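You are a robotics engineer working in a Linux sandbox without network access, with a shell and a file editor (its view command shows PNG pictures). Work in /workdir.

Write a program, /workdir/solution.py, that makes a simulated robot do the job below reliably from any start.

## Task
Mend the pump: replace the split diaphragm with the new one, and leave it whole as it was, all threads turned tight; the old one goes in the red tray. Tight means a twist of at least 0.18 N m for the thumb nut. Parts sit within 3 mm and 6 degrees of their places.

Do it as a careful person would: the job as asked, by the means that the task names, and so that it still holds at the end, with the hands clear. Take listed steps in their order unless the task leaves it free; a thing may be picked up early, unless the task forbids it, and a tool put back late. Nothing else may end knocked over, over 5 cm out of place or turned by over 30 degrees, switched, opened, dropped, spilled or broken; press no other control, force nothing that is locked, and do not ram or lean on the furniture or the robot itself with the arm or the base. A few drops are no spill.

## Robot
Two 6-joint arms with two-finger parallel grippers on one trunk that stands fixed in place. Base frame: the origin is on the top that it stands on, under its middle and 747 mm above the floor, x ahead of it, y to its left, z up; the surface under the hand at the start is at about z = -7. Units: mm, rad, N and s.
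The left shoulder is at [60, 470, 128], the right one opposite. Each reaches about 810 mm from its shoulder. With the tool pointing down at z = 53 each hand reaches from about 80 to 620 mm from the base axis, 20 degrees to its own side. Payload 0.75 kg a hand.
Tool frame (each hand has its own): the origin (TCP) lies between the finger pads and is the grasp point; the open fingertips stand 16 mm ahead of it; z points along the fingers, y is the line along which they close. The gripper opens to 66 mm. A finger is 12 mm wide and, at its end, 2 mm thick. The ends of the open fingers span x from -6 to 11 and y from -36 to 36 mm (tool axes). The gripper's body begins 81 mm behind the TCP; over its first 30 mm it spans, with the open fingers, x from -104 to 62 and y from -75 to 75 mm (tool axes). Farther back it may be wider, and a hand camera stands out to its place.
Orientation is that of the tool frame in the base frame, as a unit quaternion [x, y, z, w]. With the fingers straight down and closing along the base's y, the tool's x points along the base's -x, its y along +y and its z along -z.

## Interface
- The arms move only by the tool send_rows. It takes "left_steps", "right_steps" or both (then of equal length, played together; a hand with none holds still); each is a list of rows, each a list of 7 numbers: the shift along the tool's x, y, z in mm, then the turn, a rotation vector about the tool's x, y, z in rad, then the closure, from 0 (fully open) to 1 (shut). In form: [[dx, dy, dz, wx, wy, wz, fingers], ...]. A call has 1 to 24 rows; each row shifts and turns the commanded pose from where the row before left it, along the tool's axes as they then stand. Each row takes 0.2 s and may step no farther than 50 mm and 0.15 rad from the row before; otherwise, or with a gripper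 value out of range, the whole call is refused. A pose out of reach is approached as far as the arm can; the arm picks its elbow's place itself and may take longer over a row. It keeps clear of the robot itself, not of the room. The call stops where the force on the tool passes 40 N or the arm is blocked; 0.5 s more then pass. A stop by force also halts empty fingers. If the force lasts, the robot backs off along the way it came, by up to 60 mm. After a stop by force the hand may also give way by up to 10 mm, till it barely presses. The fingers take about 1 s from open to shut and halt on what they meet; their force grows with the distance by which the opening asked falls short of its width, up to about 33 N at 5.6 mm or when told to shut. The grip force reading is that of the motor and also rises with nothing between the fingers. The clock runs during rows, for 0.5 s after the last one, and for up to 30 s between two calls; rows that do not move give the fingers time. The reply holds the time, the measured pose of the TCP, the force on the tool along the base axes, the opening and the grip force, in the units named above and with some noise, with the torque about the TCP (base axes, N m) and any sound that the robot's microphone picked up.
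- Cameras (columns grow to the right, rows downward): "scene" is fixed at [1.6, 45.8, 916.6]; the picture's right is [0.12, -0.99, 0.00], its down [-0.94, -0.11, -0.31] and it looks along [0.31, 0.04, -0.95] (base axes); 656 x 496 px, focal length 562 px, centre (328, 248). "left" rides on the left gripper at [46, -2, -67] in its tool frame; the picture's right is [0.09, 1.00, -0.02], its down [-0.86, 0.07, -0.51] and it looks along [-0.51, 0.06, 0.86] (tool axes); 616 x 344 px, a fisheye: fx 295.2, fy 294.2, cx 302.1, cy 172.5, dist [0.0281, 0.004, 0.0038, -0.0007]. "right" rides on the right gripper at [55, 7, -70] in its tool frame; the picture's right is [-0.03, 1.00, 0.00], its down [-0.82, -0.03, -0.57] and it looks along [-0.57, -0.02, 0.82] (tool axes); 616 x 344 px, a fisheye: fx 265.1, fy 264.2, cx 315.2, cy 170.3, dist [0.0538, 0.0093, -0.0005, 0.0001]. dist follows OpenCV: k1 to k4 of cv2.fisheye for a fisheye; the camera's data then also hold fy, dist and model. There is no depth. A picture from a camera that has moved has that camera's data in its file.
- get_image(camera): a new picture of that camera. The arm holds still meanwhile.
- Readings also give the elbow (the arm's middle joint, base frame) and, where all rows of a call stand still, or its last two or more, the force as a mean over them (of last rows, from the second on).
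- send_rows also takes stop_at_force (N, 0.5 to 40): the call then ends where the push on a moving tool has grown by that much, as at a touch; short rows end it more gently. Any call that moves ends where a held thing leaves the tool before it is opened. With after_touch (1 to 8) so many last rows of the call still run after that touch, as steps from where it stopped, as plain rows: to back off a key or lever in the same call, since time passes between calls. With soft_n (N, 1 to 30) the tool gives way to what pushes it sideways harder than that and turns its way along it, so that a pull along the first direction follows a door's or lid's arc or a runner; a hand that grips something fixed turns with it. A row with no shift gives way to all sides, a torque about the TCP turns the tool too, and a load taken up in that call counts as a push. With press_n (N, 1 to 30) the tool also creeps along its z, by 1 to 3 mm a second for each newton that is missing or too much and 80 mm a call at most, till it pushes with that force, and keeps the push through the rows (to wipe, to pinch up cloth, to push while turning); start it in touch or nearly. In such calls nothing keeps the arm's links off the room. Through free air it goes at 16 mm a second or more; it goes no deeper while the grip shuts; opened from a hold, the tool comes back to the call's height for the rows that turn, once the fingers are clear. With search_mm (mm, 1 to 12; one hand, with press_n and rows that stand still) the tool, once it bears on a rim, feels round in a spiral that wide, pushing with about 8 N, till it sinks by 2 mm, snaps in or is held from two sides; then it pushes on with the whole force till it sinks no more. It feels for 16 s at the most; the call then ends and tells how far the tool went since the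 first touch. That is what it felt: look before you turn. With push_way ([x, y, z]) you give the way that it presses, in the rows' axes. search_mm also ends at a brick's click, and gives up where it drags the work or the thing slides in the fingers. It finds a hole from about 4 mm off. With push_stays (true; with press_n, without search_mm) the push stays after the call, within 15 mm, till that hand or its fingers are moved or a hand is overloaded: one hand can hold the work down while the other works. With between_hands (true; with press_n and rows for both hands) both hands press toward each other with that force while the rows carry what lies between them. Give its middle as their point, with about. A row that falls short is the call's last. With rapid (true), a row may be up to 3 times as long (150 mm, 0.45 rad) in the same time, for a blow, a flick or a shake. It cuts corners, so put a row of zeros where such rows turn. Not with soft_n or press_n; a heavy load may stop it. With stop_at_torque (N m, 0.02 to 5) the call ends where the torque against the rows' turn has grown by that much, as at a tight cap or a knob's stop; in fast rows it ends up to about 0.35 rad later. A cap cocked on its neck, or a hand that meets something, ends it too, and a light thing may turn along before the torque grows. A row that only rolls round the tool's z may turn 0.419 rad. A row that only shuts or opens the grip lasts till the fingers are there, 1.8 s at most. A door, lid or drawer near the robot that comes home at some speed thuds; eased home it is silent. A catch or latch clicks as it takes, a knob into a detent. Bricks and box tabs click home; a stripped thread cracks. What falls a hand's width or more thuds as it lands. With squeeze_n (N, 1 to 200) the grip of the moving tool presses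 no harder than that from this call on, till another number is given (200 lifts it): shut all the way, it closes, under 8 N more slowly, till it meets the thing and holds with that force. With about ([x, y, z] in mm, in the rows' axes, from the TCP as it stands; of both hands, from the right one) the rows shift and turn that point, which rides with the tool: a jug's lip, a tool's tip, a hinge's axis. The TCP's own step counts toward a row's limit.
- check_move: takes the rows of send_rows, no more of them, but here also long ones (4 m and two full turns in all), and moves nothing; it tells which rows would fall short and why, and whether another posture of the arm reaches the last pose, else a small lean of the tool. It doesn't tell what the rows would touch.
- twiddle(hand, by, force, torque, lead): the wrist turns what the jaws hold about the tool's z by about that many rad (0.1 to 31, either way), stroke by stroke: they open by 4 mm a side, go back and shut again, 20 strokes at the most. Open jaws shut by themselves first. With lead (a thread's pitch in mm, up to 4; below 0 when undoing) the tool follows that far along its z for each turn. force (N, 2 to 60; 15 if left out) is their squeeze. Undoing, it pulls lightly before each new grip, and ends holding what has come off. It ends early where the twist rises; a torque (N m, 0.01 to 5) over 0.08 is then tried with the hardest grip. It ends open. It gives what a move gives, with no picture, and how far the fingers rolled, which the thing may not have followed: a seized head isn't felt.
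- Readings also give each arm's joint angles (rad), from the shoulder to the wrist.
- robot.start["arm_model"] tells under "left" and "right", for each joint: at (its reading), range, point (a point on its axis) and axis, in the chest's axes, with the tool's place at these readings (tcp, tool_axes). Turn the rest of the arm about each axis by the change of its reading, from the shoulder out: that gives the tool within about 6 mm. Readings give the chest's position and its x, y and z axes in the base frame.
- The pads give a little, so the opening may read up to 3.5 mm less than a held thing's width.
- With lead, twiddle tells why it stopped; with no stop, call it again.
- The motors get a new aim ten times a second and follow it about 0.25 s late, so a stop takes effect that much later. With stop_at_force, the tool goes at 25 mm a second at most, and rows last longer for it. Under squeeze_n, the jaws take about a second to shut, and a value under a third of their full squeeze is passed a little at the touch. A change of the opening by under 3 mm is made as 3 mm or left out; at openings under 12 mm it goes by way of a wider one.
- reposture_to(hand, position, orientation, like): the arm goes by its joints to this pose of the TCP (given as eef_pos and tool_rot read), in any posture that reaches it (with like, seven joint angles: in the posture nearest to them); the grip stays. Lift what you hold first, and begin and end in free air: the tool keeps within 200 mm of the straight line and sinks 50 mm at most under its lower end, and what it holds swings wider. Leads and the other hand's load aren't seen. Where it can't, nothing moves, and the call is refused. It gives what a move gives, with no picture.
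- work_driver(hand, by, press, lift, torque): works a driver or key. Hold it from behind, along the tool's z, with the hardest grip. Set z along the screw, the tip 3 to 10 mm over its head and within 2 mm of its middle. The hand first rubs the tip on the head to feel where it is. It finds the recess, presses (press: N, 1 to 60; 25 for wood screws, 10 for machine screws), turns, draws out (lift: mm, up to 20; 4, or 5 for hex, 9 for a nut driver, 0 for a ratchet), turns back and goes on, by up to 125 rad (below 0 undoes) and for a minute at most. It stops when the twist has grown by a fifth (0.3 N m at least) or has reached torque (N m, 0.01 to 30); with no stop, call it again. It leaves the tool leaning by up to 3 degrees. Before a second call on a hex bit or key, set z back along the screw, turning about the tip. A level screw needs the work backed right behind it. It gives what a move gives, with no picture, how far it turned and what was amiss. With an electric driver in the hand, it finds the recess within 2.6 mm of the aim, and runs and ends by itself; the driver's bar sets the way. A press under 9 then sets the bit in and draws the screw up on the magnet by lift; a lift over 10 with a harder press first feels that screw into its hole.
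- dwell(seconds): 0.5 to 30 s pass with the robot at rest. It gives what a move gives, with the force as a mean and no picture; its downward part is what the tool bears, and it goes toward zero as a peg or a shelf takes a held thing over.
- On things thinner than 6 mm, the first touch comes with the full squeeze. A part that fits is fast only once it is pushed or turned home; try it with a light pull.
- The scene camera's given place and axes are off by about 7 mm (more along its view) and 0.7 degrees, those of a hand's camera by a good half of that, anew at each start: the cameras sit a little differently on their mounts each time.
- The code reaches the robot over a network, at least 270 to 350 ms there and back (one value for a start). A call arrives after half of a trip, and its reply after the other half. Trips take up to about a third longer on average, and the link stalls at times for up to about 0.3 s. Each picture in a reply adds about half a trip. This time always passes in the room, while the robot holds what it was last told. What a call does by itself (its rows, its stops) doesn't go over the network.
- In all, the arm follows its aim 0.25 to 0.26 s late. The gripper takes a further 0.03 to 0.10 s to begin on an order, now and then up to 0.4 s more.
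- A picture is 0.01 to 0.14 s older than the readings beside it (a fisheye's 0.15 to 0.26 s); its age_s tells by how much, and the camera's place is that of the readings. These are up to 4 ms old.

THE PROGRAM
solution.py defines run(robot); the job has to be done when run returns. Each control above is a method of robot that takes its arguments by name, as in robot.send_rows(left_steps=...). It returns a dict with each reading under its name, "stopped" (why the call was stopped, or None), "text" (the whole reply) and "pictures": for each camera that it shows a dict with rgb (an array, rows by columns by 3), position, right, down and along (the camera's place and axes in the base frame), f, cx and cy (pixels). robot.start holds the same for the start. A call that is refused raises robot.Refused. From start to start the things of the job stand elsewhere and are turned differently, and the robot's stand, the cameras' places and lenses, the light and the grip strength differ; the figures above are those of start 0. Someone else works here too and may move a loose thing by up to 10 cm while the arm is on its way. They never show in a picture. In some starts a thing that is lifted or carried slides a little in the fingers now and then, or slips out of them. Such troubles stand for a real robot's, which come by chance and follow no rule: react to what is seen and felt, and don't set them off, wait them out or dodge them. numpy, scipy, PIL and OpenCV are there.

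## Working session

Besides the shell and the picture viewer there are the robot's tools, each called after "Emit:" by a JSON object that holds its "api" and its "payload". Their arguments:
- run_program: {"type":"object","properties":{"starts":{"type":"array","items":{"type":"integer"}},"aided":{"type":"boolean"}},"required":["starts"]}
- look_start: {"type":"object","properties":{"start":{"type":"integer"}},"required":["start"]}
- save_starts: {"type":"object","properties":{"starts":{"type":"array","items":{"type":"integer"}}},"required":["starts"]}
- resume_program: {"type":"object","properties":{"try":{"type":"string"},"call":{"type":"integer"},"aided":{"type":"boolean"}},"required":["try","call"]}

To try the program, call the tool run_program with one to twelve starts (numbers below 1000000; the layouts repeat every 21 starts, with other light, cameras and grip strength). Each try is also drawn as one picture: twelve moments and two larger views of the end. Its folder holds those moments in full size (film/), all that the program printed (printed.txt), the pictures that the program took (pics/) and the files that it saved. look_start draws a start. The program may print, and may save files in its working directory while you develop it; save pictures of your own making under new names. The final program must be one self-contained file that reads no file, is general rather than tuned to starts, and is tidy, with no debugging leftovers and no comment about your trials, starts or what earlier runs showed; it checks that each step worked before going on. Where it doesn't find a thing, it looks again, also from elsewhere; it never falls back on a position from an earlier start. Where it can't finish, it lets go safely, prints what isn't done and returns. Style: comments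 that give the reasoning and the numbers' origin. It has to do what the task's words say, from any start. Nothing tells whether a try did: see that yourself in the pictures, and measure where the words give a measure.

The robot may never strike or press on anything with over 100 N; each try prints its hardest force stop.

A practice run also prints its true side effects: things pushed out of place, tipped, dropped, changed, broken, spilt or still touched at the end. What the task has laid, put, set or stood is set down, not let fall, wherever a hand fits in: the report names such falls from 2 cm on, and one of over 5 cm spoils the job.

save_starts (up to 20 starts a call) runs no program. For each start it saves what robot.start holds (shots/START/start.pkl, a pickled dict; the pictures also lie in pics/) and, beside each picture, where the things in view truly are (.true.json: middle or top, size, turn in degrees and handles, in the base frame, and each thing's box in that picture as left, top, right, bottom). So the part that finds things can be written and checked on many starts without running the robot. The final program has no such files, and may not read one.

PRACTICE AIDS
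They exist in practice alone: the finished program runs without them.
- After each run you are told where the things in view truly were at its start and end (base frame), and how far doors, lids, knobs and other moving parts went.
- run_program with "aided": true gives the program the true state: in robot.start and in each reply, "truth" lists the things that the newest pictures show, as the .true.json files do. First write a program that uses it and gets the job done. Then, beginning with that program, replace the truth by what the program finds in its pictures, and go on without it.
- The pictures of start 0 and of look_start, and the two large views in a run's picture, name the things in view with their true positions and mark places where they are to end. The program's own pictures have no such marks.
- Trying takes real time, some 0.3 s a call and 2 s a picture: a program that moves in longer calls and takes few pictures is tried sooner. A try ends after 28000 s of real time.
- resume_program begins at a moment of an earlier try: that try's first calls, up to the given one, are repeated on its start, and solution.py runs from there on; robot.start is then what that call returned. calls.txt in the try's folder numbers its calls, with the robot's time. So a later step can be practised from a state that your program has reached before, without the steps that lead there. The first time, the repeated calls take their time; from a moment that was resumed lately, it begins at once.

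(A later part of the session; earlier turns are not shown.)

```bash
cd /workdir && cat src/50_arm.py
```

```text
# ---------------------------------------------------------------- the arms

JOINTS = [0, 1, 3, 4, 5, 6]        # the third of the seven readings is a fixed joint
# Half of the band within which friction holds each joint while its aim moves (rad).
STICK = np.array([0.0025, 0.001, 0.007, 0.0025, 0.004, 0.0025])
SHOULDER = np.eye(6)[1]
STIFFNESS = np.array([43, 265, 227, 78, 37, 10.4])      # N m per rad
RUN_UP = np.array([-0.012, -0.02, -0.025, 0, 0, -0.025])   # each about twice that joint's jump
MIDDLING = np.array([0, 0.2, 1.7, 0, 1.27, 0])              # fingers down, 44 cm out
WIDEST = 66.0
EMPTY = 0.5                        # shut fingers read 0; on a squashed rubber stem, about 1.5


def pointing(yaw, lean=0.0):
    """Tool axes for fingers down and the camera looking along yaw; lean swings the tips that way."""
    return rot([0, 0, yaw]) @ rot([0, -lean, 0]) @ np.diag([-1.0, 1.0, -1.0])


def leaning(way, lean, roll):
    """Tool axes with the tips swung toward the heading `way`, then rolled about themselves."""
    return pointing(way, lean) @ rot([0, 0, -roll])


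def gaps_between(some, others):
    """The least gap between each of some sets of balls and each of the others."""
    flat = others.reshape(-1, 4)
    return np.array([((cdist(balls[:, :3], flat[:, :3]) - balls[:, 3:]).min(0) - flat[:, 3])
                     .reshape(len(others), -1).min(1) for balls in some])


class Arm:
    """One arm. Poses are true ones: the readings corrected by the world's calibration."""

    def __init__(self, robot, world, side):
        self.robot, self.world, self.side = robot, world, side
        start, model = robot.start, robot.start["arm_model"][side]
        chest = np.array(start["chest position"])
        self.zero, self.limits = np.array(model["at"])[JOINTS], np.array(model["range"])[JOINTS]
        self.pivots, self.axes = np.array(model["point"])[JOINTS] + chest, unit(np.array(model["axis"])[JOINTS])
        spins = [np.cross(np.eye(3), axis) for axis in self.axes]
        self.twists = np.array([np.pad(np.c_[K, -K @ p], ((0, 1), (0, 0))) for K, p in zip(spins, self.pivots)])
        self.home = frame(Rotation.from_matrix(np.transpose(model["tool_axes"])).as_matrix(),
                          np.array(model["tcp"]) + chest)
        self.rolling = np.eye(6)[5] * np.sign(self.axes[5, 2])
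        self.take(start)
        self.stated_mount = inv(self.read) @ Picture(start, side).read
        self.closure, self.heard, self._correction = 0.0, "", (None, None)
        self.forget_aim()
        world.arms[side] = self
        # The readings err by an offset in each joint, larger in the wrist, and a shift of the foot.
        world.reset(side + " joints", [0.012, 0.012, 0.012, 0.04, 0.04, 0.045, 5, 5, 4])
        world.reset(side + " mount", [4, 4, 5, 0.005, 0.005, 0.005])
        self.shake()

    @property
    def other(self):
        return self.world.arms["right" if self.side == "left" else "left"]

    @property
    def load(self):
        return next(iter(self.world.on(self.side)), None)

    def shake(self):
        """What the calibration leaves unexplained is new after every move."""
        self.world.reset(self.side + " play", [0.25, 0.25, 0.3, 0.002, 0.002, 0.002])

    def take(self, reply):
        side = self.side
        self.read = frame(Rotation.from_quat(reply[side + "_tool_rot"]).as_matrix(), reply[side + "_eef_pos"])
        coarse = np.array(reply[side + "_joint angles"])[JOINTS]
        # The position is read more finely than the joints, so it sharpens their angles.
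        T, J = self.chain(coarse)
        self.q = coarse + J[:3].T @ np.linalg.solve(J[:3] @ J[:3].T + 3e3 * np.eye(3), self.read[:3, 3] - T[:3, 3])
        self.width = reply[side + "_grip_width"]
        self.force = np.array(reply[side + "_contact_force"])  #DEV
        self.twist = reply[side + "_wrist_torque"][2]

    def chain(self, q):
        """The tool's pose and Jacobian at joint angles q, or at each of a stack of them."""
        angle = (q - self.zero)[..., None, None]
        turns = np.eye(4) + np.sin(angle) * self.twists + (1 - np.cos(angle)) * (self.twists @ self.twists)
        for i in range(1, 6):
            turns[..., i, :, :] = turns[..., i - 1, :, :] @ turns[..., i, :, :]
        T = turns[..., 5, :, :] @ self.home
        axes, pivots = (np.einsum("...ijk,ik->...ij", turns[..., :3, :3], v) for v in (self.axes, self.pivots))
        levers = T[..., None, :3, 3] - pivots - turns[..., :3, 3]
        return T, np.concatenate([np.cross(axes, levers), axes], -1).swapaxes(-1, -2)

    def true_chain(self, q):
        errors = self.world[self.side + " joints"]
        T, J = self.chain(q + errors[:6])
        return at(*errors[6:]) @ T, J

    def corrected(self, q, read):
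        """Where the tool truly is when the joints read q and the tool's pose reads `read`."""
        key = self.world[self.side + " joints"].tobytes() + q.tobytes()
        if self._correction[0] != key:
            self._correction = key, self.true_chain(q)[0] @ inv(self.chain(q)[0])
        return self._correction[1] @ read @ from_six(self.world[self.side + " play"])

    @property
    def pose(self):
        return self.corrected(self.q, self.read)

    @property
    def mount(self):
        return self.stated_mount @ from_six(self.world[self.side + " mount"])

    def balls(self, q, width=None):
        """The hand and forearm at a stack of joint readings, as balls in the base frame."""
        T, J = self.true_chain(np.atleast_2d(q))
        finger = FINGER_BALLS + [0, (self.width if width is None else width) / 2, 0, 0]
        hand = np.vstack([finger, finger * [1, -1, 1, 1], [*carry(self.stated_mount, [0, 0, -10]), 15], BODY_BALLS])
        places = carry(T, hand[:, :3])
        to_elbow = J[:, None, 3:, 3] * np.sign(self.axes[3] @ (self.pivots[2] - self.pivots[4]))
        places = np.hstack([places, places[:, -1:] + FOREARM[:, :1] * to_elbow])
        return np.dstack([places, np.broadcast_to(np.r_[hand[:, 3], FOREARM[:, 1]], places.shape[:2])])

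    def solve(self, poses, near=None):
        """The joint readings at which the tool truly is at each pose, and which are in reach."""
        errors = self.world[self.side + " joints"]
        poses = at(*-errors[6:]) @ np.reshape(poses, (-1, 4, 4))
        if near is None:                                  # a middling posture, swung round to the pose
            near = np.tile(MIDDLING, (len(poses), 1))
            near[:, 0] = self.bearing(poses[:, :3, 3]) * np.sign(self.axes[0, 2])
            rest = self.chain(near)[0].swapaxes(1, 2)[:, :2, :3] @ poses[:, :3, :2]
            near[:, 5] = np.arctan2(rest[:, 0, 1] - rest[:, 1, 0], rest[:, 0, 0] + rest[:, 1, 1]) * self.rolling[5]
        q = np.atleast_2d(near) + errors[:6]
        for _ in range(14):
            now, J = self.chain(q)
            miss = np.c_[(poses - now)[:, :3, 3], np.cross(now[:, :3, :3], poses[:, :3, :3], axis=1).sum(2) / 2]
            step = np.linalg.solve(J + 1e-9 * np.eye(6), miss[..., None])[..., 0]
            longest = np.abs(step).max(1)
            q = q + step / np.maximum(1, longest / 0.4)[:, None]
            if longest.max() < 1e-4:
                break
        q = wrap(q - errors[:6])
        # A nearly straight elbow or wrist makes the arm hard to aim, so those are kept bent.
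        margin = np.array([0.05, 0.05, 0.05, 0.05, 0.05, 0.03])
        fits = np.all((q > self.limits[:, 0] + margin) & (q < self.limits[:, 1] - margin), 1)
        return q, fits & (longest < 1e-3) & (q[:, 2] > 0.55) & (abs(q[:, 3]) < 1.3) & (q[:, 4] > 0.3)

    def joints_for(self, T, near=None):
        q, ok = self.solve(T, near)
        if not ok[0]:
            raise Failed("a pose is out of reach")
        return q[0]

    def bearing(self, point):
        """The heading from the shoulder to a point."""
        return np.arctan2(point[..., 1] - self.pivots[0, 1], point[..., 0] - self.pivots[0, 0])

    def radius(self, point):
        """How far out from the shoulder a point is."""
        return np.linalg.norm(point[..., :2] - self.pivots[0, :2], axis=-1)

    def look(self):
        picture = self.world.photograph(self.robot, self.side)
        self.read = picture.read @ inv(self.stated_mount)
        return picture

    def slack(self, q):
        """Half of the band within which friction holds each joint; the shoulder's grows with reach."""
        return STICK + 4e-5 * self.radius(self.chain(q)[0][:3, 3]) * SHOULDER

    def lead(self, q, edge):
        """How far the aims must be ahead of q; edge is where in its band each joint is (-1 to 1)."""
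        return self.bias + (edge - SHOULDER) * self.slack(q)

    def forget_aim(self):
        """The robot has set the commanded pose to the measured one."""
        self.aim, self.bias, self.pressing = self.q.copy(), 0.01 * SHOULDER, False
        self.edge = SHOULDER - self.bias / self.slack(self.q)

    def send(self, aims, **options):
        """Plays joint aims, one row for each, or more where a row can't be that long."""
        rows, last = [], self.chain(self.aim)[0]
        for aim in aims:
            T = self.chain(aim)[0]
            step = to_six(inv(last) @ T)
            n = int(max(np.linalg.norm(step[:3]) / 49, np.linalg.norm(step[3:]) / 0.148)) + 1
            rows += [np.r_[rot(step[3:] * i / n).T @ step[:3], step[3:]] / n for i in range(n)]
            last = T
        return self.send_rows(rows, aims[-1], **options)

    def send_rows(self, rows, aim, **options):
        """Plays rows. A stop that was not asked for, or the loss of the load, fails the step."""
        for i in range(0, len(rows), 24):
            steps = {self.side + "_steps": [np.r_[row, self.closure].round(6).tolist() for row in rows[i:i + 24]]}
            if self.other.pressing:                       # rows of zeros keep its push alive
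                steps[self.other.side + "_steps"] = [[0.0] * 6 + [self.other.closure]] * len(rows[i:i + 24])
            reply = self.robot.send_rows(**steps, **options)
            self.heard += " ".join(line for line in reply["text"].splitlines() if "heard" in line)
            self.take(reply)
            self.other.take(reply)
            self.shake()
            log("call", self, dict(steps, **options), reply)  #DEV
            if reply["stopped"]:
                break
        self.aim = np.array(aim)
        for arm in (self, self.other):
            if "now the measured one" in reply["text"] or not arm.pressing and (
                    arm is not self or np.abs(arm.aim - arm.q).max() > 0.25):
                arm.forget_aim()
        if self.load and self.closure == 1 and (self.width < EMPTY or "left the tool" in (reply["stopped"] or "")):
            name, T = self.load, self.world.pose(self.load)
            self.world.put(name, "table", at(*T[:2, 3], 0, heading(T)))
            raise Failed(f"the {name} slipped out of the fingers")
        if reply["stopped"] and not options:
            raise Failed(f"the {self.side} arm was stopped: {reply['stopped']}")
        return reply

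    def press(self, force):
        """Bears down with the fingertips. The aims are set off joint by joint, by torque over
        stiffness; an aim that merely lay lower would push a leaning hand sideways as hard."""
        T, J = self.chain(self.q)
        lever = J[2] + np.cross(J[3:].T, TIP * T[:3, 2])[:, 2]
        give = -force * lever / 1000 / STIFFNESS
        self.edge = np.clip(give / 0.005, -1, 1)
        aim = self.q + give + self.lead(self.q, self.edge)
        self.pressing = True
        reply = self.send(np.linspace(self.aim, aim, 5)[[1, 2, 3, 4, 4]])
        self.pressing &= force > 0
        return reply

    def play(self, path, learn=0.6):
        """Takes the joints along a path, leading each by its friction, and learns from the miss."""
        aims, first, last, edge = [], self.q, self.q, self.edge
        for q in path:
            edge = np.where(abs(q - last) > 0.0004, np.sign(q - last), edge)
            aims.append(q + self.lead(q, edge))
            last = q
        # Left at the edge of its band a joint creeps on, so the aims ease off at the end.
        self.edge = np.clip(edge, -0.5, 0.5)
        reply = self.send(aims + [aims[-1], last + self.lead(last, self.edge)])
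        if learn:
            stuck = (abs(edge) == 1) & (abs(self.q - first) < 0.3 * abs(last - first))
            self.bias = self.bias + np.clip(learn * (last - self.q), -0.02, 0.02) + 0.001 * stuck * edge
        log("move", self, last)  #DEV
        return reply

    def route(self, poses, step):
        """Joint readings along a way through the poses that swings round the shoulder."""
        path, first = [self.q], self.pose
        for T in poses:
            ends, goal = np.array([first, T])[:, :3, 3], self.joints_for(T)
            n = int(max(np.linalg.norm(ends[1] - ends[0]) / step, np.abs(goal - path[-1])[3:].max() / 0.13)) + 1
            bearing, radius, z = np.linspace(*np.c_[self.bearing(ends), self.radius(ends), ends[:, 2]], n + 1)[1:].T
            between = np.linspace(path[-1], goal, n + 1)[1:]
            stops = self.true_chain(between)[0]
            stops[:, :3, 3] = np.c_[self.pivots[0, :2] + radius[:, None] * np.c_[np.cos(bearing), np.sin(bearing)], z]
            exact, ok = self.solve(stops, between)
            path += [*np.where((ok & (abs(exact - between)[:, 5] < 1.5))[:, None], exact, between), goal]
            first = T
        return path[1:-1]                                 # each corner is there twice, so it isn't cut

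    def move(self, *poses, step=25.0, **options):
        """A move through the poses; the end is right to within a millimetre or two."""
        return self.play(self.route(poses, step), **options)

    def downward(self, q):
        """The turn of the shoulder that lowers the tool by 1 mm."""
        return SHOULDER / -self.chain(q)[1][2, 1]

    def sink(self, depth):
        """Lowers the tool by the shoulder alone, so that no other joint jumps; returns how far it went."""
        height = self.pose[2, 3]
        self.play([self.q + part * depth * self.downward(self.q) for part in (0.3, 0.6, 1)], learn=0)
        return height - self.pose[2, 3]

    def touch_down(self, most):
        """Sinks until something bears the tool or its load."""
        gone = 0.0
        while gone < most:
            step = self.sink(4.5)
            if step < 2:
                return True
            gone += step
        return False

    def is_at(self, goal, points, side):
        miss = np.subtract(*carry(self.chain(np.array([self.q, goal]))[0], points))
        log("gap", -miss.ravel())  #DEV
        return np.hypot(miss[:, 0], miss[:, 1]).max() < side and abs(miss[:, 2].mean()) < max(side, 1.3)

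    def home_in(self, goal, points, side, tries):
        """Brings the joints to goal more finely than nudges can. A joint at rest breaks loose with a
        jump worth 2 mm, so all take the same run-up from above, until its end has been learnt."""
        T, J = self.chain(goal)
        J = J[:3] + np.cross(J[3:].T, T[:3, :3] @ points.mean(0)).T
        away = RUN_UP.copy()
        away[3:5] = np.linalg.solve(J[:2, 3:5], -J[:2] @ away)
        for _ in range(tries):
            self.play([goal + part * away for part in (0.5, 1, 1, 0.65, 0.3, 0)], learn=0.4)
            if self.is_at(goal, points, side):
                break

    def settle(self, T, within):
        """Brings the fingertips to where they would be with the tool at T."""
        goal, tips = self.joints_for(T, self.q), np.array([[0, 0, TIP]])
        if not self.is_at(goal, tips, within):
            self.home_in(goal, tips, within, 3)
            if not self.is_at(goal, tips, 4.5):           # twice a free joint's jump
                raise Failed(f"something is in the way of the {self.side} hand")

    def roll(self, angle, speed=0.4, **options):
        """Turns the last joint alone; positive is anticlockwise seen from above."""
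        n = int(abs(angle) / speed) + 1
        return self.send_rows([[0, 0, 0, 0, 0, -angle / n]] * n, self.aim + angle * self.rolling, **options)

    def open(self, width=WIDEST):
        self.closure = float(np.clip(1 - width / WIDEST, 0, 1))
        return self.send_rows(np.zeros((2, 6)), self.aim)
```

```bash
cd /workdir && cat src/60_hand.py
```

```text
# ---------------------------------------------------------------- getting about and handling things

MARGIN = 12.0                      # kept from everything on the way: moves end up to 5 mm off
ALL_ROUND = np.radians(np.arange(-180, 180, 15))
STEEPEST = 0.6                     # rad that the hand can lean with its tips on the table
HOLD_DOWN = 12.0                   # N on the pump; friction in the joints adds about half as much
PLAY = 16.0                        # how much wider than a part the fingers open


def turned(T, turns):
    return np.array([T @ at(yaw=turn) for turn in turns])


def swept(balls, poses, backs, rises):
    """Balls together with copies of them drawn back along the fingers, and raised."""
    shifts = [0 * poses[:, :3, 2]] + [-back * poses[:, :3, 2] for back in backs] + [[[0, 0, rise]] for rise in rises]
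    return np.hstack([balls + np.pad(shift, ((0, 0), (0, 1)))[:, None] for shift in shifts])


class Hand(Arm):
    """An arm that keeps clear of things, looks for them, picks them up and sets them down."""

    calibrated = False

    def rim(self):
        """Points all over the load, in the tool frame."""
        return np.vstack([carry(self.grip(name), PARTS[name].shape.points()[::7] * self.world.size)
                          for name in self.world.on(self.side)])

    def clearance(self, q, ignore=()):
        """The room round the hand and its load at each of a stack of joint readings."""
        balls = self.balls(q)
        if self.load:
            rim = carry(self.true_chain(q)[0], self.rim())
            balls = np.hstack([balls, np.pad(rim, ((0, 0), (0, 0), (0, 1)))])
        return np.minimum(self.world.room(balls, ignore), gaps_between(balls, self.other.balls(self.other.q))[:, 0])

    def free_roll(self, way):
        """How far the wrist can roll one way over the pump, within its range and clear of the rest."""
        angles = np.arange(0.1, 6.4, 0.1)
        q = self.q + way * angles[:, None] * self.rolling
        room = self.clearance(q, ["pump"] + self.world.on("pump"))
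        free = (way * q @ self.rolling < self.limits[5, 1] - 0.25) & (room > min(MARGIN - 2, room[0] - 0.01))
        return angles[free.argmin()] - 0.1

    def room_to_work(self, poses, width, ignore):
        """For each working pose: its joints, its balls, and the room there and on the way in and out."""
        q, ok = self.solve(poses)
        ok &= self.solve(at(z=20) @ poses, q)[1]
        balls, room = self.balls(q, width), np.full(len(q), -np.inf)
        if ok.any():
            fingers, body = (swept(some, poses[ok], (15, 30, 50), (15, 30))
                             for some in np.split(balls[ok], [2 * len(FINGER_BALLS)], axis=1))
            # The fingers work close to things, and what lies just under their tips is no obstacle.
            room[ok] = np.minimum(self.world.room(fingers + [0, 0, 5, 0], ignore), self.world.room(body) - 8)
        return q, balls, room

    def rate(self, poses, width, ignore):
        """How good each working pose is: enough room, upright, and the wrist not rolled far."""
        q, _, room = self.room_to_work(poses, width, ignore)
        return np.where(room > 1, np.minimum(room, 5) - 0.3 * q[:, 5] ** 2 - 40 * (1 + poses[:, 2, 2]), -np.inf)

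    def within_reach(self, T):
        """T, with the tips swung outward as far as it takes for the arm to reach it."""
        axis = rot([0, 0, self.bearing(T[:3, 3])]) @ [0, -1, 0]
        poses = np.array([frame(rot(lean * axis) @ T[:3, :3], T[:3, 3]) for lean in np.arange(0, 0.9, 0.08)])
        return poses[self.solve(poses)[1].argmax()]

    def go(self, T, polite=False):
        """Travels to T, no higher than need be, so that a load that slips has not far to fall."""
        ends = self.pose, T
        here, there = self.clearance(np.array([self.q, self.joints_for(T)]))
        enough = min(MARGIN, here, max(there, 4)) - 1.5
        top = max(end[2, 3] for end in ends)
        detours = [[]] + [[at(z=top + rise - end[2, 3]) @ end for end in ends if top + rise > end[2, 3]]
                          for rise in (0, 20, 45, 80)]
        # Near the other hand there is no room to turn, so it may have to step aside first.
        asides = [at(130 * np.cos(way), 130 * np.sin(way), rise) for rise in (30, 110) for way in np.arange(8) * np.pi / 4]
        detours += [[aside @ end for end in some] for aside in asides for some in (ends[:1], ends[1:], ends)]
        for via in detours:
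            via = [self.within_reach(stop) for stop in via] + [T]
            q, ok = self.solve(via)
            if ok.all() and self.clearance(q).min() > enough:
                path = self.route(via, 25 if self.load else 40)
                if self.clearance(np.linspace([self.q] + path[:-1], path, 4)[1:].reshape(-1, 6)).min() > enough:
                    return self.play(path)
        if polite or self.other.pressing or self.other.is_resting:
            raise Failed(f"the {self.side} hand finds no clear way")
        self.other.go(self.other.resting, polite=True)
        return self.go(T, polite=True)

    @property
    def resting(self):
        """Off to the side and high up, where the arm hides nothing from the scene camera."""
        side = np.sign(self.pivots[0, 1])
        return frame(pointing(0.5 * side), [260, 580 * side, 230])

    @property
    def is_resting(self):
        return np.linalg.norm((self.pose - self.resting)[:3, 3]) < 40

    def rest(self):
        if not self.is_resting:
            self.go(self.resting)

    def fold_away(self):
        """To rest while nothing is known of the room: in toward the shoulder first, then round."""
        goal = self.joints_for(self.resting)
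        folded = np.r_[self.q[0], goal[1:]]
        self.play([*np.linspace(self.q, folded, 7)[1:], *np.linspace(folded, goal, 13)[1:]])

    def views(self, point, distances, slant=(0, 0.75)):
        """Pictures of a point: from the handiest place, then each from a place unlike the others."""
        asides = (-0.9, 0.9) if self.load else (0,)       # a load hides the middle of the picture
        tools = [(leaning(self.bearing(point) + way, lean, roll), unit(np.array([-0.3, aside, 0.95])))
                 for way in np.radians(np.arange(0, 360, 45)) for lean in (0.1, 0.3, 0.55, 0.8)
                 for roll in np.arange(-np.pi, 3, np.pi / 8) for aside in asides]
        tools = [(R, R @ sight) for R, sight in tools if slant[0] <= np.arccos(-(R @ sight)[2]) < slant[1]]
        weights, been = np.array([0, 0, 0, 2.5, 2.5, 1]), []
        for distance in distances:
            poses = np.array([frame(R, point - R @ self.mount[:3, 3] - distance * sight) for R, sight in tools])
            q, ok = self.solve(poses)
            ok &= poses[:, 2, 3] > self.world.table + 95  # over what isn't known yet, such as a cloth
            if ok.any():
                ok[ok] = self.clearance(q[ok]) > 2 * MARGIN
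            if ok.any():
                merit = -0.2 * abs(q - self.q)[:, 5] - 3 * (1 + poses[:, 2, 2])
                if been:
                    merit += np.minimum(cdist(q * weights, np.array(been) * weights).min(1), 1.5)
                self.go(poses[np.where(ok, merit, -np.inf).argmax()])
                been.append(self.q)
                yield self.look()

    def watch(self, name):
        """Looks at a thing, or at the pump if it is part of that; fails if it has been moved."""
        name = "pump" if name in self.world.on("pump") else name
        picture, was = self.look(), self.world.pose(name)
        if self.load:
            self.check_load(picture)
        if not self.world.recognise(picture, name):
            self.world.lost.add(name)
            raise Failed(f"the {name} is not where it was")
        change = inv(was) @ self.world.pose(name)
        if np.hypot(*change[:2, 3]) > 20 or np.linalg.norm(rotvec(change[:3, :3])) > 0.2:
            raise Failed(f"the {name} has moved")
        return picture

    def grip(self, name):
        return inv(self.pose) @ self.world.pose(name)

    def opening_for(self, name):
        return min(WIDEST, PARTS[name].across * self.world.size + PLAY)

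    def reach_for(self, name, grasp, width, within=1.4):
        """Comes in along the fingers to a pose given in a thing's frame, looking on the way."""
        def target(back):
            return self.within_reach(self.world.pose(name) @ grasp @ at(z=-back))

        self.open(width)
        self.go(target(70))
        self.watch(name)
        self.move(target(22), step=12)
        self.watch(name)
        self.move(target(0), step=6)
        self.settle(target(0), within)

    def pinch(self, name):
        self.open(0)
        if name in self.world.on("pump"):
            self.world.loosen("pump", shift=1.5, turn=0.015)
        # The pads give by up to 3.5 mm.
        if self.width < EMPTY or not -5 < self.width - PARTS[name].across * self.world.size < 3:
            self.world.lost |= {name} - set(self.world.on("pump"))
            raise Failed(f"the fingers have missed the {name}")

    def take_hold(self, name, grasp):
        """Shuts on a part, and tells how it will sit in the hand: the pads centre and square it."""
        grip, planned = self.grip(name), inv(grasp)[:3, :3]
        if PARTS[name].is_round:                          # its y may as well be the line of the fingers
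            spin = rot([0, 0, np.arctan2(-grasp[0, 1], grasp[1, 1])])
            grip[:3, :3], planned = grip[:3, :3] @ spin, planned @ spin
        self.pinch(name)
        return frame(rot(rotvec(grip[:3, :3] @ planned.T) * [0, 1, 0]) @ planned, grip[:3, 3] * [1, 0, 1])

    def lift(self, name, grip):
        """Draws what the fingers hold straight up, off its pins or its seat."""
        world, start, before, in_pump = self.world, self.pose, self.world.remember(), name in self.world.on("pump")
        self.heard = self.other.heard = ""
        # The soft joints make 0.6 N of each mm, and a push fit may take 25 N.
        for pull in (14, 26, 38, 50) if in_pump and name in PUSH_FITS else (16,):
            if pull > 20:
                self.other.press(HOLD_DOWN + pull / 5)
            self.move(self.within_reach(at(z=pull) @ start), step=3, learn=0)
            popped = "pop" in self.heard + self.other.heard
            if popped or self.pose[2, 3] - start[2, 3] > 9:
                break
        is_free = self.pose[2, 3] - start[2, 3] > 7 and self.width > EMPTY
        if is_free:
            world.put(name, self.side, grip, shift=(1, 0.3), lift=0.5, tilt=0.01, turn=0.02 * (not PARTS[name].is_round))
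            picture = self.look()
            self.check_load(picture)
            if in_pump:
                world.loosen("pump", shift=1.5, turn=0.015)
                # Unless the part is free, the light pump comes up with it and is not seen in its place.
                is_free = popped or name == "cover" or world.see_whole(picture, "pump") > 0.45
        if not is_free:
            world.recall(before)
            if self.width > EMPTY:
                self.move(start, step=3, learn=0)
            raise Failed(f"the {name} does not come up with the fingers")
        world.lost.discard(name)
        self.draw_clear()

    def draw_clear(self):
        """Rises with the load until that is above the table, and above the pump if it is over that."""
        foot = self.world.in_pump(self.load)
        over_pump = self.load != "pump" and abs(foot[0]) < 100 and abs(foot[1]) < 50
        height = self.world.table + (STUD_TOP * self.world.size + MARGIN if over_pump else 25)
        rise = height - self.world.pose(self.load)[2, 3]
        if rise > 0:
            self.move(self.within_reach(at(z=rise) @ self.pose), step=8)

    def check_load(self, picture):
        """Sees where the load is in the fingers: as before, or having slid between the pads."""
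        world, name = self.world, self.load
        world.loosen(name, shift=(0.15, 0.03), lift=0.1)
        before = world.remember()
        firm, unmoved = world.see_whole(picture, name), world.remember()
        if firm < 0.85:
            world.recall(before)
            world.loosen(name, shift=(3, 0.1), lift=3, tilt=(0, 0.12))
            if world.see_whole(picture, name) < max(firm + 0.12, 0.6):
                world.recall(unmoved)

    def back_off(self, distance=45):
        if self.pressing:
            self.press(0)
        self.move(self.within_reach(self.pose @ at(z=-distance)), step=10)

    def choose_place(self, places):
        """The first of some places that has room for the load and for the hand, if any has."""
        name, grip = self.load, self.grip(self.load)
        # What was picked up lying over is turned as far as the hand can lean, and tips the rest of the way.
        lean = np.arctan2(grip[2, 0], -grip[2, 2])
        stance = self.world.resting(name, rot([0, lean - np.clip(lean, -STEEPEST, STEEPEST), 0]))
        for spot in places:
            ways = [spot] if name == "pump" else turned(spot, ALL_ROUND if PARTS[name].is_round else [0, np.pi]) @ stance
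            poses = ways @ inv(grip)
            rating = self.rate(poses, self.opening_for(name), ())
            gap = self.world.distance(carry(at(z=6) @ poses[0], self.rim()), self.world.on("table")).min()
            if rating.max() > -np.inf and gap > 4:
                return ways[rating.argmax()]
        return None

    def set_down(self, places, into=None):
        world, name, place = self.world, self.load, self.choose_place(places)
        if place is None:
            raise Failed(f"there is no room to set the {name} down")
        # It stays high until the place has been seen, for someone may have put a thing there.
        height = np.clip((world.pose(name) - place)[2, 3], 30, STUD_TOP + MARGIN)
        self.go(self.within_reach(at(z=height) @ place @ inv(self.grip(name))))
        if into:
            self.watch(into)
        else:
            picture = self.look()
            self.check_load(picture)
            below = Plan(world, picture).cluttered()[0][np.linalg.norm(GROUND - place[:2, 3], axis=2) < 30]
            log("place", place[:3, 3], below.mean())  #DEV
            if below.mean() > 0.2:
                raise Failed(f"something lies where the {name} was to go")
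        self.move(at(z=4) @ place @ inv(self.grip(name)), step=10)
        if not self.touch_down(14) or (world.pose(name) - place)[2, 3] > 6:
            raise Failed(f"the {name} does not come down on the table")
        log("ground", (world.pose(name) - place)[2, 3])  #DEV
        self.press(0)
        world.lay(name, world.pose(name), 1.5)
        world.loosen(name, lift=4 * bool(into))
        self.open(self.opening_for(name))
        self.back_off()
        if not world.see_whole(self.look(), name) > 0.7 or tilt_of(place) > 0.2:
            world.lost.add(name)
```

```bash
cd /workdir && sed -n 1,330p src/70_job.py
```

```text
# ---------------------------------------------------------------- the job

COARSE = 3
SPOTS = GROUND[::COARSE, ::COARSE]  # where a thing might be set down
FIRM = 0.24                        # N m as read: the 0.18 asked, and up to 0.06 of friction in the wrist
TIGHT = 0.33                       # what is aimed at; the pads slip at about 0.4, which spares the thread
HOVER = 2.5                        # mm over its entry at which a part is lined up
# Where a part is tried next if it does not go in; the narrowest fit forgives 0.6 mm.
PROBES = [(0, 0)] + [(r * np.cos(a), r * np.sin(a)) for r, n in ((0.9, 5), (1.7, 6)) for a in np.arange(n) * 2 * np.pi / n]
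# Where the other hand's fingertips can hold the pump down meanwhile, always within its feet: on the
# other nut, the roof, the deck, or the lever where that is borne from below.
HOLDS = {**{name: [(-np.sign(stud) * x, y, ROOF + z) for x, y, z in ((60, 0, 13), (56, 12, 0), (56, -12, 0), (42, 0, 0))]
            for name, stud in STUDS.items()},
         "keeper": [(-21, 0, 42), (0, 0, 42)],
         "old diaphragm": [(x, y, DECK) for x in (-33, 24) for y in (-12, -5, 5, 12)] + [(43, 0, 48.9)]}


def excess(a, b):
    return np.maximum(a - b, 0)


class Job:
    def __init__(self, robot):
        self.robot, self.world = robot, World()
        self.hands = [Hand(robot, self.world, side) for side in ("left", "right")]
        self.world.add("stand", STAND, "table", np.eye(4), scaled=False)
        self.bare = self.taken_from = None
        self.stubborn = set()                             # parts that have been pulled at once already

    # ------------------------------------------------------------ finding things

    def overview(self):
        return self.world.photograph(self.robot, "scene")

    def nearest(self, point):
        return min(self.hands, key=lambda hand: hand.radius(point))

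    def spot(self, picture, name):
        """Lays a thing where the scene camera most likely shows it."""
        T = next(self.world.candidates(picture, name, (300, 100), 900), None)
        if T is None:
            self.world.lost.add(name)
        else:
            self.world.lay(name, T, 6)
        return T

    def looks_at(self, place, *how):
        hand = self.nearest(place[:3, 3])
        if not hand.load and hand.closure > 0:
            hand.open()
        return hand.views(np.r_[place[:2, 3], self.world.table + 12], *how)

    def inspect(self, name, place):
        """Looks at what may be a small part from three sides, low enough to see its profile."""
        pictures = list(self.looks_at(place, (190, 190, 200), (0.55, 0.95)))
        return bool(pictures) and self.world.examine(pictures, name, place)

    def find(self, name, **options):
        """Looks for a thing where it was, then where the scene camera suggests, then all over."""
        world, is_small = self.world, name not in ("pump", "cover", "tray")

        def places():
            yield world.pose(name)
            for hand in self.hands:
                hand.rest()
            yield from list(world.candidates(self.overview(), name, (300, 100), 900))
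            yield from (at(x, y) for y in (60, 210, -90, 360, 490, -220) for x in (200, 360))

        def shows(picture, place):
            if is_small:
                return any(self.inspect(name, T) for T in list(world.candidates(picture, name, place[:2, 3], MOVED)))
            return world.recognise(picture, name, place, **options)

        if not (is_small and self.inspect(name, world.pose(name))
                or any(shows(picture, place) for place in places() for picture in self.looks_at(place, (220, 270)))):
            raise Failed(f"the {name} is nowhere to be seen")
        world.lost.discard(name)

    def find_lost(self):
        for name in sorted(self.world.lost & set(PARTS)):
            self.find(name)

    def calibrate(self, hand):
        """Learns where a hand's camera and fingertips truly are, from its fingers and the pump."""
        world = self.world
        if hand.calibrated:
            return
        hand.other.rest()
        hand.open(30)
        plain = (picture for place in self.parking("cover", [hand]) for picture in hand.views(place[:3, 3], [200], (0, 0.4)))
        if not any(world.see_fingers(picture) for picture in plain):
            raise Failed(f"the {hand.side} camera does not show its fingers")
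        hand.open()
        world.see_fingers(hand.look())
        seen = 0
        for picture in hand.views(carry(world.pose("pump"), [0, 0, ROOF]), (210, 170, 150, 190, 150, 170, 150, 210, 240)):
            seen += world.recognise(picture, "pump", shift=12, enough=0.78)
            if seen == 6:
                break
        if seen < 3:
            world.lost.add("pump")
            raise Failed(f"the {hand.side} camera does not show the pump")
        hand.calibrated = True

    def survey(self):
        world, unknown = self.world, at(-900, yaw=-np.pi / 2)
        for hand in self.hands:
            hand.fold_away()
        world.add("leaflet", LEAFLET, "table", unknown, scaled=False)
        world.add("tray", TRAY, "table", unknown, scaled=False)
        for name, part in PARTS.items():
            loose = name in ("pump", "new diaphragm")
            world.add(name, part.shape, "table" if loose else "pump", unknown if loose else at(*part.seat))
        for name in STUDS:                                # a nut may sit short of tight
            world.thread(name, 1, shift=0.2, lift=1.5)
        picture = self.overview()
        self.spot(picture, "leaflet")
        first_seen = self.spot(picture, "pump")
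        self.map_out(picture)
        self.find("pump", shift=15, enough=0.78)
        self.calibrate(self.fitter("pump"))
        if first_seen is not None and np.linalg.norm((world.pose("pump") - first_seen)[:2, 3]) < 40:
            world.scene_error += (world.pose("pump") - first_seen)[:2, 3]
        self.map_out(picture)

    def map_out(self, picture):
        for name in ("leaflet", "tray", "new diaphragm"):
            self.spot(picture, name)
        cluttered, seen = Plan(self.world, picture).cluttered()
        self.bare = seen & ~cluttered

    def free_places(self, name, need, cost, yaws):
        """Poses for a thing with `need` mm of bare table round its middle line, the cheapest first."""
        world = self.world
        own = [name] + world.on(name) if name in world.on("table") else []
        points = np.pad(SPOTS.reshape(-1, 2), ((0, 0), (0, 1)), constant_values=world.table + 8)

        def distance(names):
            return world.distance(points, names).reshape(SPOTS.shape[:2])

        def cramped(free):
            free = free[::COARSE, ::COARSE] | (distance(own) < 15)
            return excess(need, COARSE * CELL * cv2.distanceTransform(free.astype(np.uint8), cv2.DIST_L2, 3))

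        cost = (cost + 50 * excess(need, distance(set(world.on("table")) - set(own)))
                + 15 * cramped(self.bare) + 5 * cramped(~Plan(world, self.overview()).cluttered()[0])
                + 2 * excess(90, distance(["stand", "leaflet"])))          # these are tall, and the hand is wide
        # A long thing is as badly placed as the worst point along it.
        half = int(abs(PARTS[name].holes[0]) * 0.85 / COARSE / CELL)
        costs = np.zeros((len(yaws),) + cost.shape)
        for i, yaw in enumerate(yaws):
            line = np.zeros((2 * half + 1,) * 2, np.uint8)
            line[tuple(np.round(half + np.outer([np.cos(yaw), np.sin(yaw)], range(-half, half + 1))).astype(int))] = 1
            costs[i] = cv2.dilate(cost, line)
        for _ in range(50):
            i, *cell = np.unravel_index(costs.argmin(), costs.shape)
            yield at(*SPOTS[tuple(cell)], world.table, yaws[i])
            costs[i, np.linalg.norm(SPOTS - SPOTS[tuple(cell)], axis=2) < 35] = np.inf

    def parking(self, name, hands):
        """Places near the pump but out of the way, and well within reach lest someone move the part."""
        need = PARTS[name].across / 2 + 35                # the open fingers reach out so far
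        to_pump = cdist(SPOTS.reshape(-1, 2), carry(self.world.pose("pump"), np.outer([-50, 0, 50], [1, 0, 0]))[:, :2])
        to_pump = to_pump.min(1).reshape(SPOTS.shape[:2])
        cost = to_pump + 5 * excess(need + 85, to_pump)
        for out in (hand.radius(SPOTS) for hand in hands):
            cost += 10 * excess(240, out) + 2 * excess(out, 470) + 10 * excess(out, 550) + 99 * excess(out, 630)
        return self.free_places(name, need, cost, [0] if PARTS[name].is_round else ALL_ROUND[:12])

    # ------------------------------------------------------------ choosing hands and grips

    def grasps(self, name, leans=(0,)):
        """Tool poses in a part's frame, leaning about a point 4 mm up the pads. The tips' middle is
        2.5 mm off the tool's axis, about which a nut has to turn."""
        part = PARTS[name]
        tips = at(0 if name in STUDS else -2.5, 0, 4 - TIP)
        closed = name == "pump" and set(STUDS) <= set(self.world.on(name))      # then its cover can bear it
        return np.array([frame(pointing(yaw, lean), [0, 0, (part.tips + 33 * closed) * self.world.size + 4]) @ tips
                         for yaw in (ALL_ROUND if part.is_round else (0, np.pi)) for lean in leans])

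    def best_grasp(self, hand, name, goal=None):
        """The handiest grasp of a part, if there is any, that also serves where the part is to go."""
        leans = [0] if name in STUDS else [0, 0.3, -0.3]
        if goal is None and tilt_of(self.world.pose(name)) > 0.3:
            leans = np.outer([1, -1], np.arange(0, 2.9, 0.15)).ravel()
        grasps = self.grasps(name, leans)

        def rate(T):
            return hand.rate(T @ grasps, hand.opening_for(name), [name] + self.world.on(name)).reshape(-1, len(leans))

        rating = rate(self.world.pose(name)) - 60 * excess(np.abs(leans), STEEPEST)
        if goal is not None:
            rating += rate(goal).max(0) if PARTS[name].is_round else rate(goal)
        return grasps[rating.argmax()] if rating.max() > -np.inf else None

    def pick(self, hand, name, goal=None):
        grasp = self.best_grasp(hand, name, goal)
        if grasp is None:
            raise Failed(f"the {hand.side} hand can't get at the {name}")
        hand.other.rest()
        hand.reach_for(name, grasp, hand.opening_for(name))
        hand.lift(name, hand.take_hold(name, grasp))

    def fetch(self, hand, name, goal):
        """Gets a loose part into a hand. What lies awkwardly or on its side is first set down afresh."""
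        for _ in range(4):
            if self.best_grasp(hand, name, goal) is not None:
                break
            helper = hand.other if self.best_grasp(hand, name) is None else hand
            self.pick(helper, name)
            helper.set_down(self.parking(name, {hand, helper}))
            self.find_lost()
        self.pick(hand, name, goal)

    def holds(self, hand, name):
        """The poses in which a hand can hold the pump down for work on a part, and its balls there."""
        world = self.world
        spots = carry(world.pose("pump"), np.array(HOLDS[name]) * world.size)
        poses = np.array([frame(leaning(hand.bearing(spot) + way, lean, roll), spot) @ at(-3, 0, -TIP)
                          for spot in spots[world.distance(spots, ["pump"] + world.on("pump")) < 2]
                          for way in np.arange(-2, 2.1, 0.4) for lean in (0.3, 0.55, 0.8) for roll in ALL_ROUND[::2]])
        _, balls, room = hand.room_to_work(poses, 0, ())
        return poses[room > 2], balls[room > 2]

    def team(self, name):
        """The best way for one hand to pull or turn a part while the other holds the pump down."""
        world, plans, is_nut = self.world, [], name in STUDS
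        grasps = self.grasps(name, (0,) if is_nut else (0, 0.3, -0.3, 0.55, -0.55))
        poses = world.pose(name) @ grasps
        for worker in self.hands:
            q, balls, room = worker.room_to_work(poses, worker.opening_for(name), [name])
            works, (holds, holding) = np.flatnonzero(room > 1.5), self.holds(worker.other, name)
            if not (len(works) and len(holds)):
                continue
            apart = np.zeros((len(grasps), len(holds)))
            apart[works] = gaps_between(balls[works], holding)
            # The share of the push that counts against the pull, about whichever feet the pump tips.
            spots, pulled = carry(inv(world.pose("pump")) @ holds, [[3, 0, TIP]])[:, 0, :2], PARTS[name].seat[:2]
            leverage = np.min([(FEET + way * spots) / (FEET + way * np.array(pulled)) for way in (-1, 1)], axis=(0, 2))
            for i in works:
                # Upright hands are best, and a nut wants room for long strokes.
                liking = -20 * (1 + holds[:, 2, 2]) - 50 * (1 + grasps[i, 2, 2]) + 2 * min(room[i], 5)
                if is_nut:
                    stroke = sum(np.where((apart < MARGIN + 6) & (roll > roll[i]), roll, np.pi).min(0)
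                                 for roll in (q[:, 5:], -q[:, 5:]))
                    liking += 6 * stroke - 999 * (stroke < 1.5)
                else:
                    liking += 30 * leverage - 999 * (leverage < 0.42) * (name in self.stubborn)
                few = np.argsort(-np.minimum(apart[i], 50) - liking)[:50]
                gaps = gaps_between(swept(balls[[i]], poses[[i]], (35, 70), () if is_nut else (30, 60)),
                                    swept(holding[few], holds[few], (50,), ()))[0]
                crossed = (holding[few, WRIST, 1] - balls[i, WRIST, 1]) * worker.pivots[0, 1] > 0
                merit = np.minimum(gaps, 25) + liking[few] - 999 * (gaps < 10) - 10 * crossed
                if merit.max() > -500:
                    plans.append((merit.max(), worker, grasps[i], inv(world.pose("pump")) @ holds[few[merit.argmax()]]))
                    plans[-1] += (gaps[merit.argmax()], stroke[few[merit.argmax()]] if is_nut else 0)  #DEV
        if not plans:
            return None
        b = max(plans, key=lambda plan: plan[0]); log("team", name, b[1].side, b[0], b[4], b[5], np.arccos(-b[2][2, 2]), np.arccos(-b[3][2, 2]), carry(b[3], [3, 0, TIP]))  #DEV
        return max(plans, key=lambda plan: plan[0])[1:4]

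    def hold_for(self, name):
        """Holds the pump down, and puts the other hand's open fingers round a part."""
        self.make_room({name: ()})
        worker, grasp, hold = self.team(name)
        holder = worker.other
        worker.rest()
        holder.reach_for("pump", at(z=5) @ hold, 0, within=2.2)
        holder.move(self.world.pose("pump") @ at(z=-1) @ hold, step=2, learn=0)
        holder.press(HOLD_DOWN)
        self.world.loosen("pump", shift=1.5, turn=0.015)
        worker.reach_for(name, grasp, worker.opening_for(name))
        return worker, grasp

    def end_hold(self, holder):
        holder.back_off(60)
        self.world.loosen("pump", shift=1.5, turn=0.015)

    def suits(self, place, tasks):
        """Whether the hands could team up for each task (a part: those gone before it) at a place."""
        world, memory = self.world, self.world.remember()
        world.lay("pump", place, 1)
        able = True
        for name, gone in tasks.items():
            world.things = {other: thing for other, thing in world.things.items() if other not in gone}
            able = able and self.team(name) is not None
        world.recall(memory)
        return able

    def carry_pump(self, places, tasks):
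        """Takes the pump to the first of some places that a hand can bring it to and that suits."""
        for place in places:
            ends = np.array([self.world.pose("pump"), place])[:, :3, 3]
            able = [hand for hand in self.hands if self.best_grasp(hand, "pump", place) is not None]
            if able and self.suits(place, tasks):
                hand = min(able, key=lambda hand: hand.radius(ends).max())
                log("move pump", place[:2, 3], np.degrees(heading(place)))  #DEV
                self.calibrate(hand)
                self.pick(hand, "pump", place)
                return hand.set_down([place])
        raise Failed("there is no place to carry the pump to")

    def make_room(self, tasks):
        """Carries the pump to where both hands can get at it, unless they can where it stands."""
        if not self.suits(self.world.pose("pump"), tasks):
            between_arms = np.linalg.norm(SPOTS - (220, 50), axis=2)
            yaws = np.radians([-60, -75, -45, -20, -90, -160])
            if self.taken_from is None:
                self.taken_from = self.world.pose("pump")
            self.carry_pump(self.free_places("pump", 45, between_arms, yaws), tasks)

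    def get_ready(self):
        self.make_room({"far nut": (), "near nut": (), "keeper": (*STUDS, "cover"), "old diaphragm": ("keeper", "lever")})
        for hand in self.hands:
            self.calibrate(hand)
        self.find("new diaphragm")

    def put_back(self):
        """Returns the pump to where it stood, or as near as a hand can, if it had to be carried off."""
        if self.taken_from is not None:
            shifts = [(0, 0)] + [(22 * np.cos(way), 22 * np.sin(way)) for way in ALL_ROUND[::3]]
            self.carry_pump([at(*self.taken_from[:2, 3] + shift, self.world.table, heading(self.taken_from) + turn)
                             for turn in (0, -0.22, 0.22) for shift in shifts], {})

    # ------------------------------------------------------------ the nuts

    def strokes(self, hand, name, way):
        """Grips a nut again and again, the wrist wound back; yields the grip and the room to turn."""
        world, gone, unseen = self.world, 0.0, None
```

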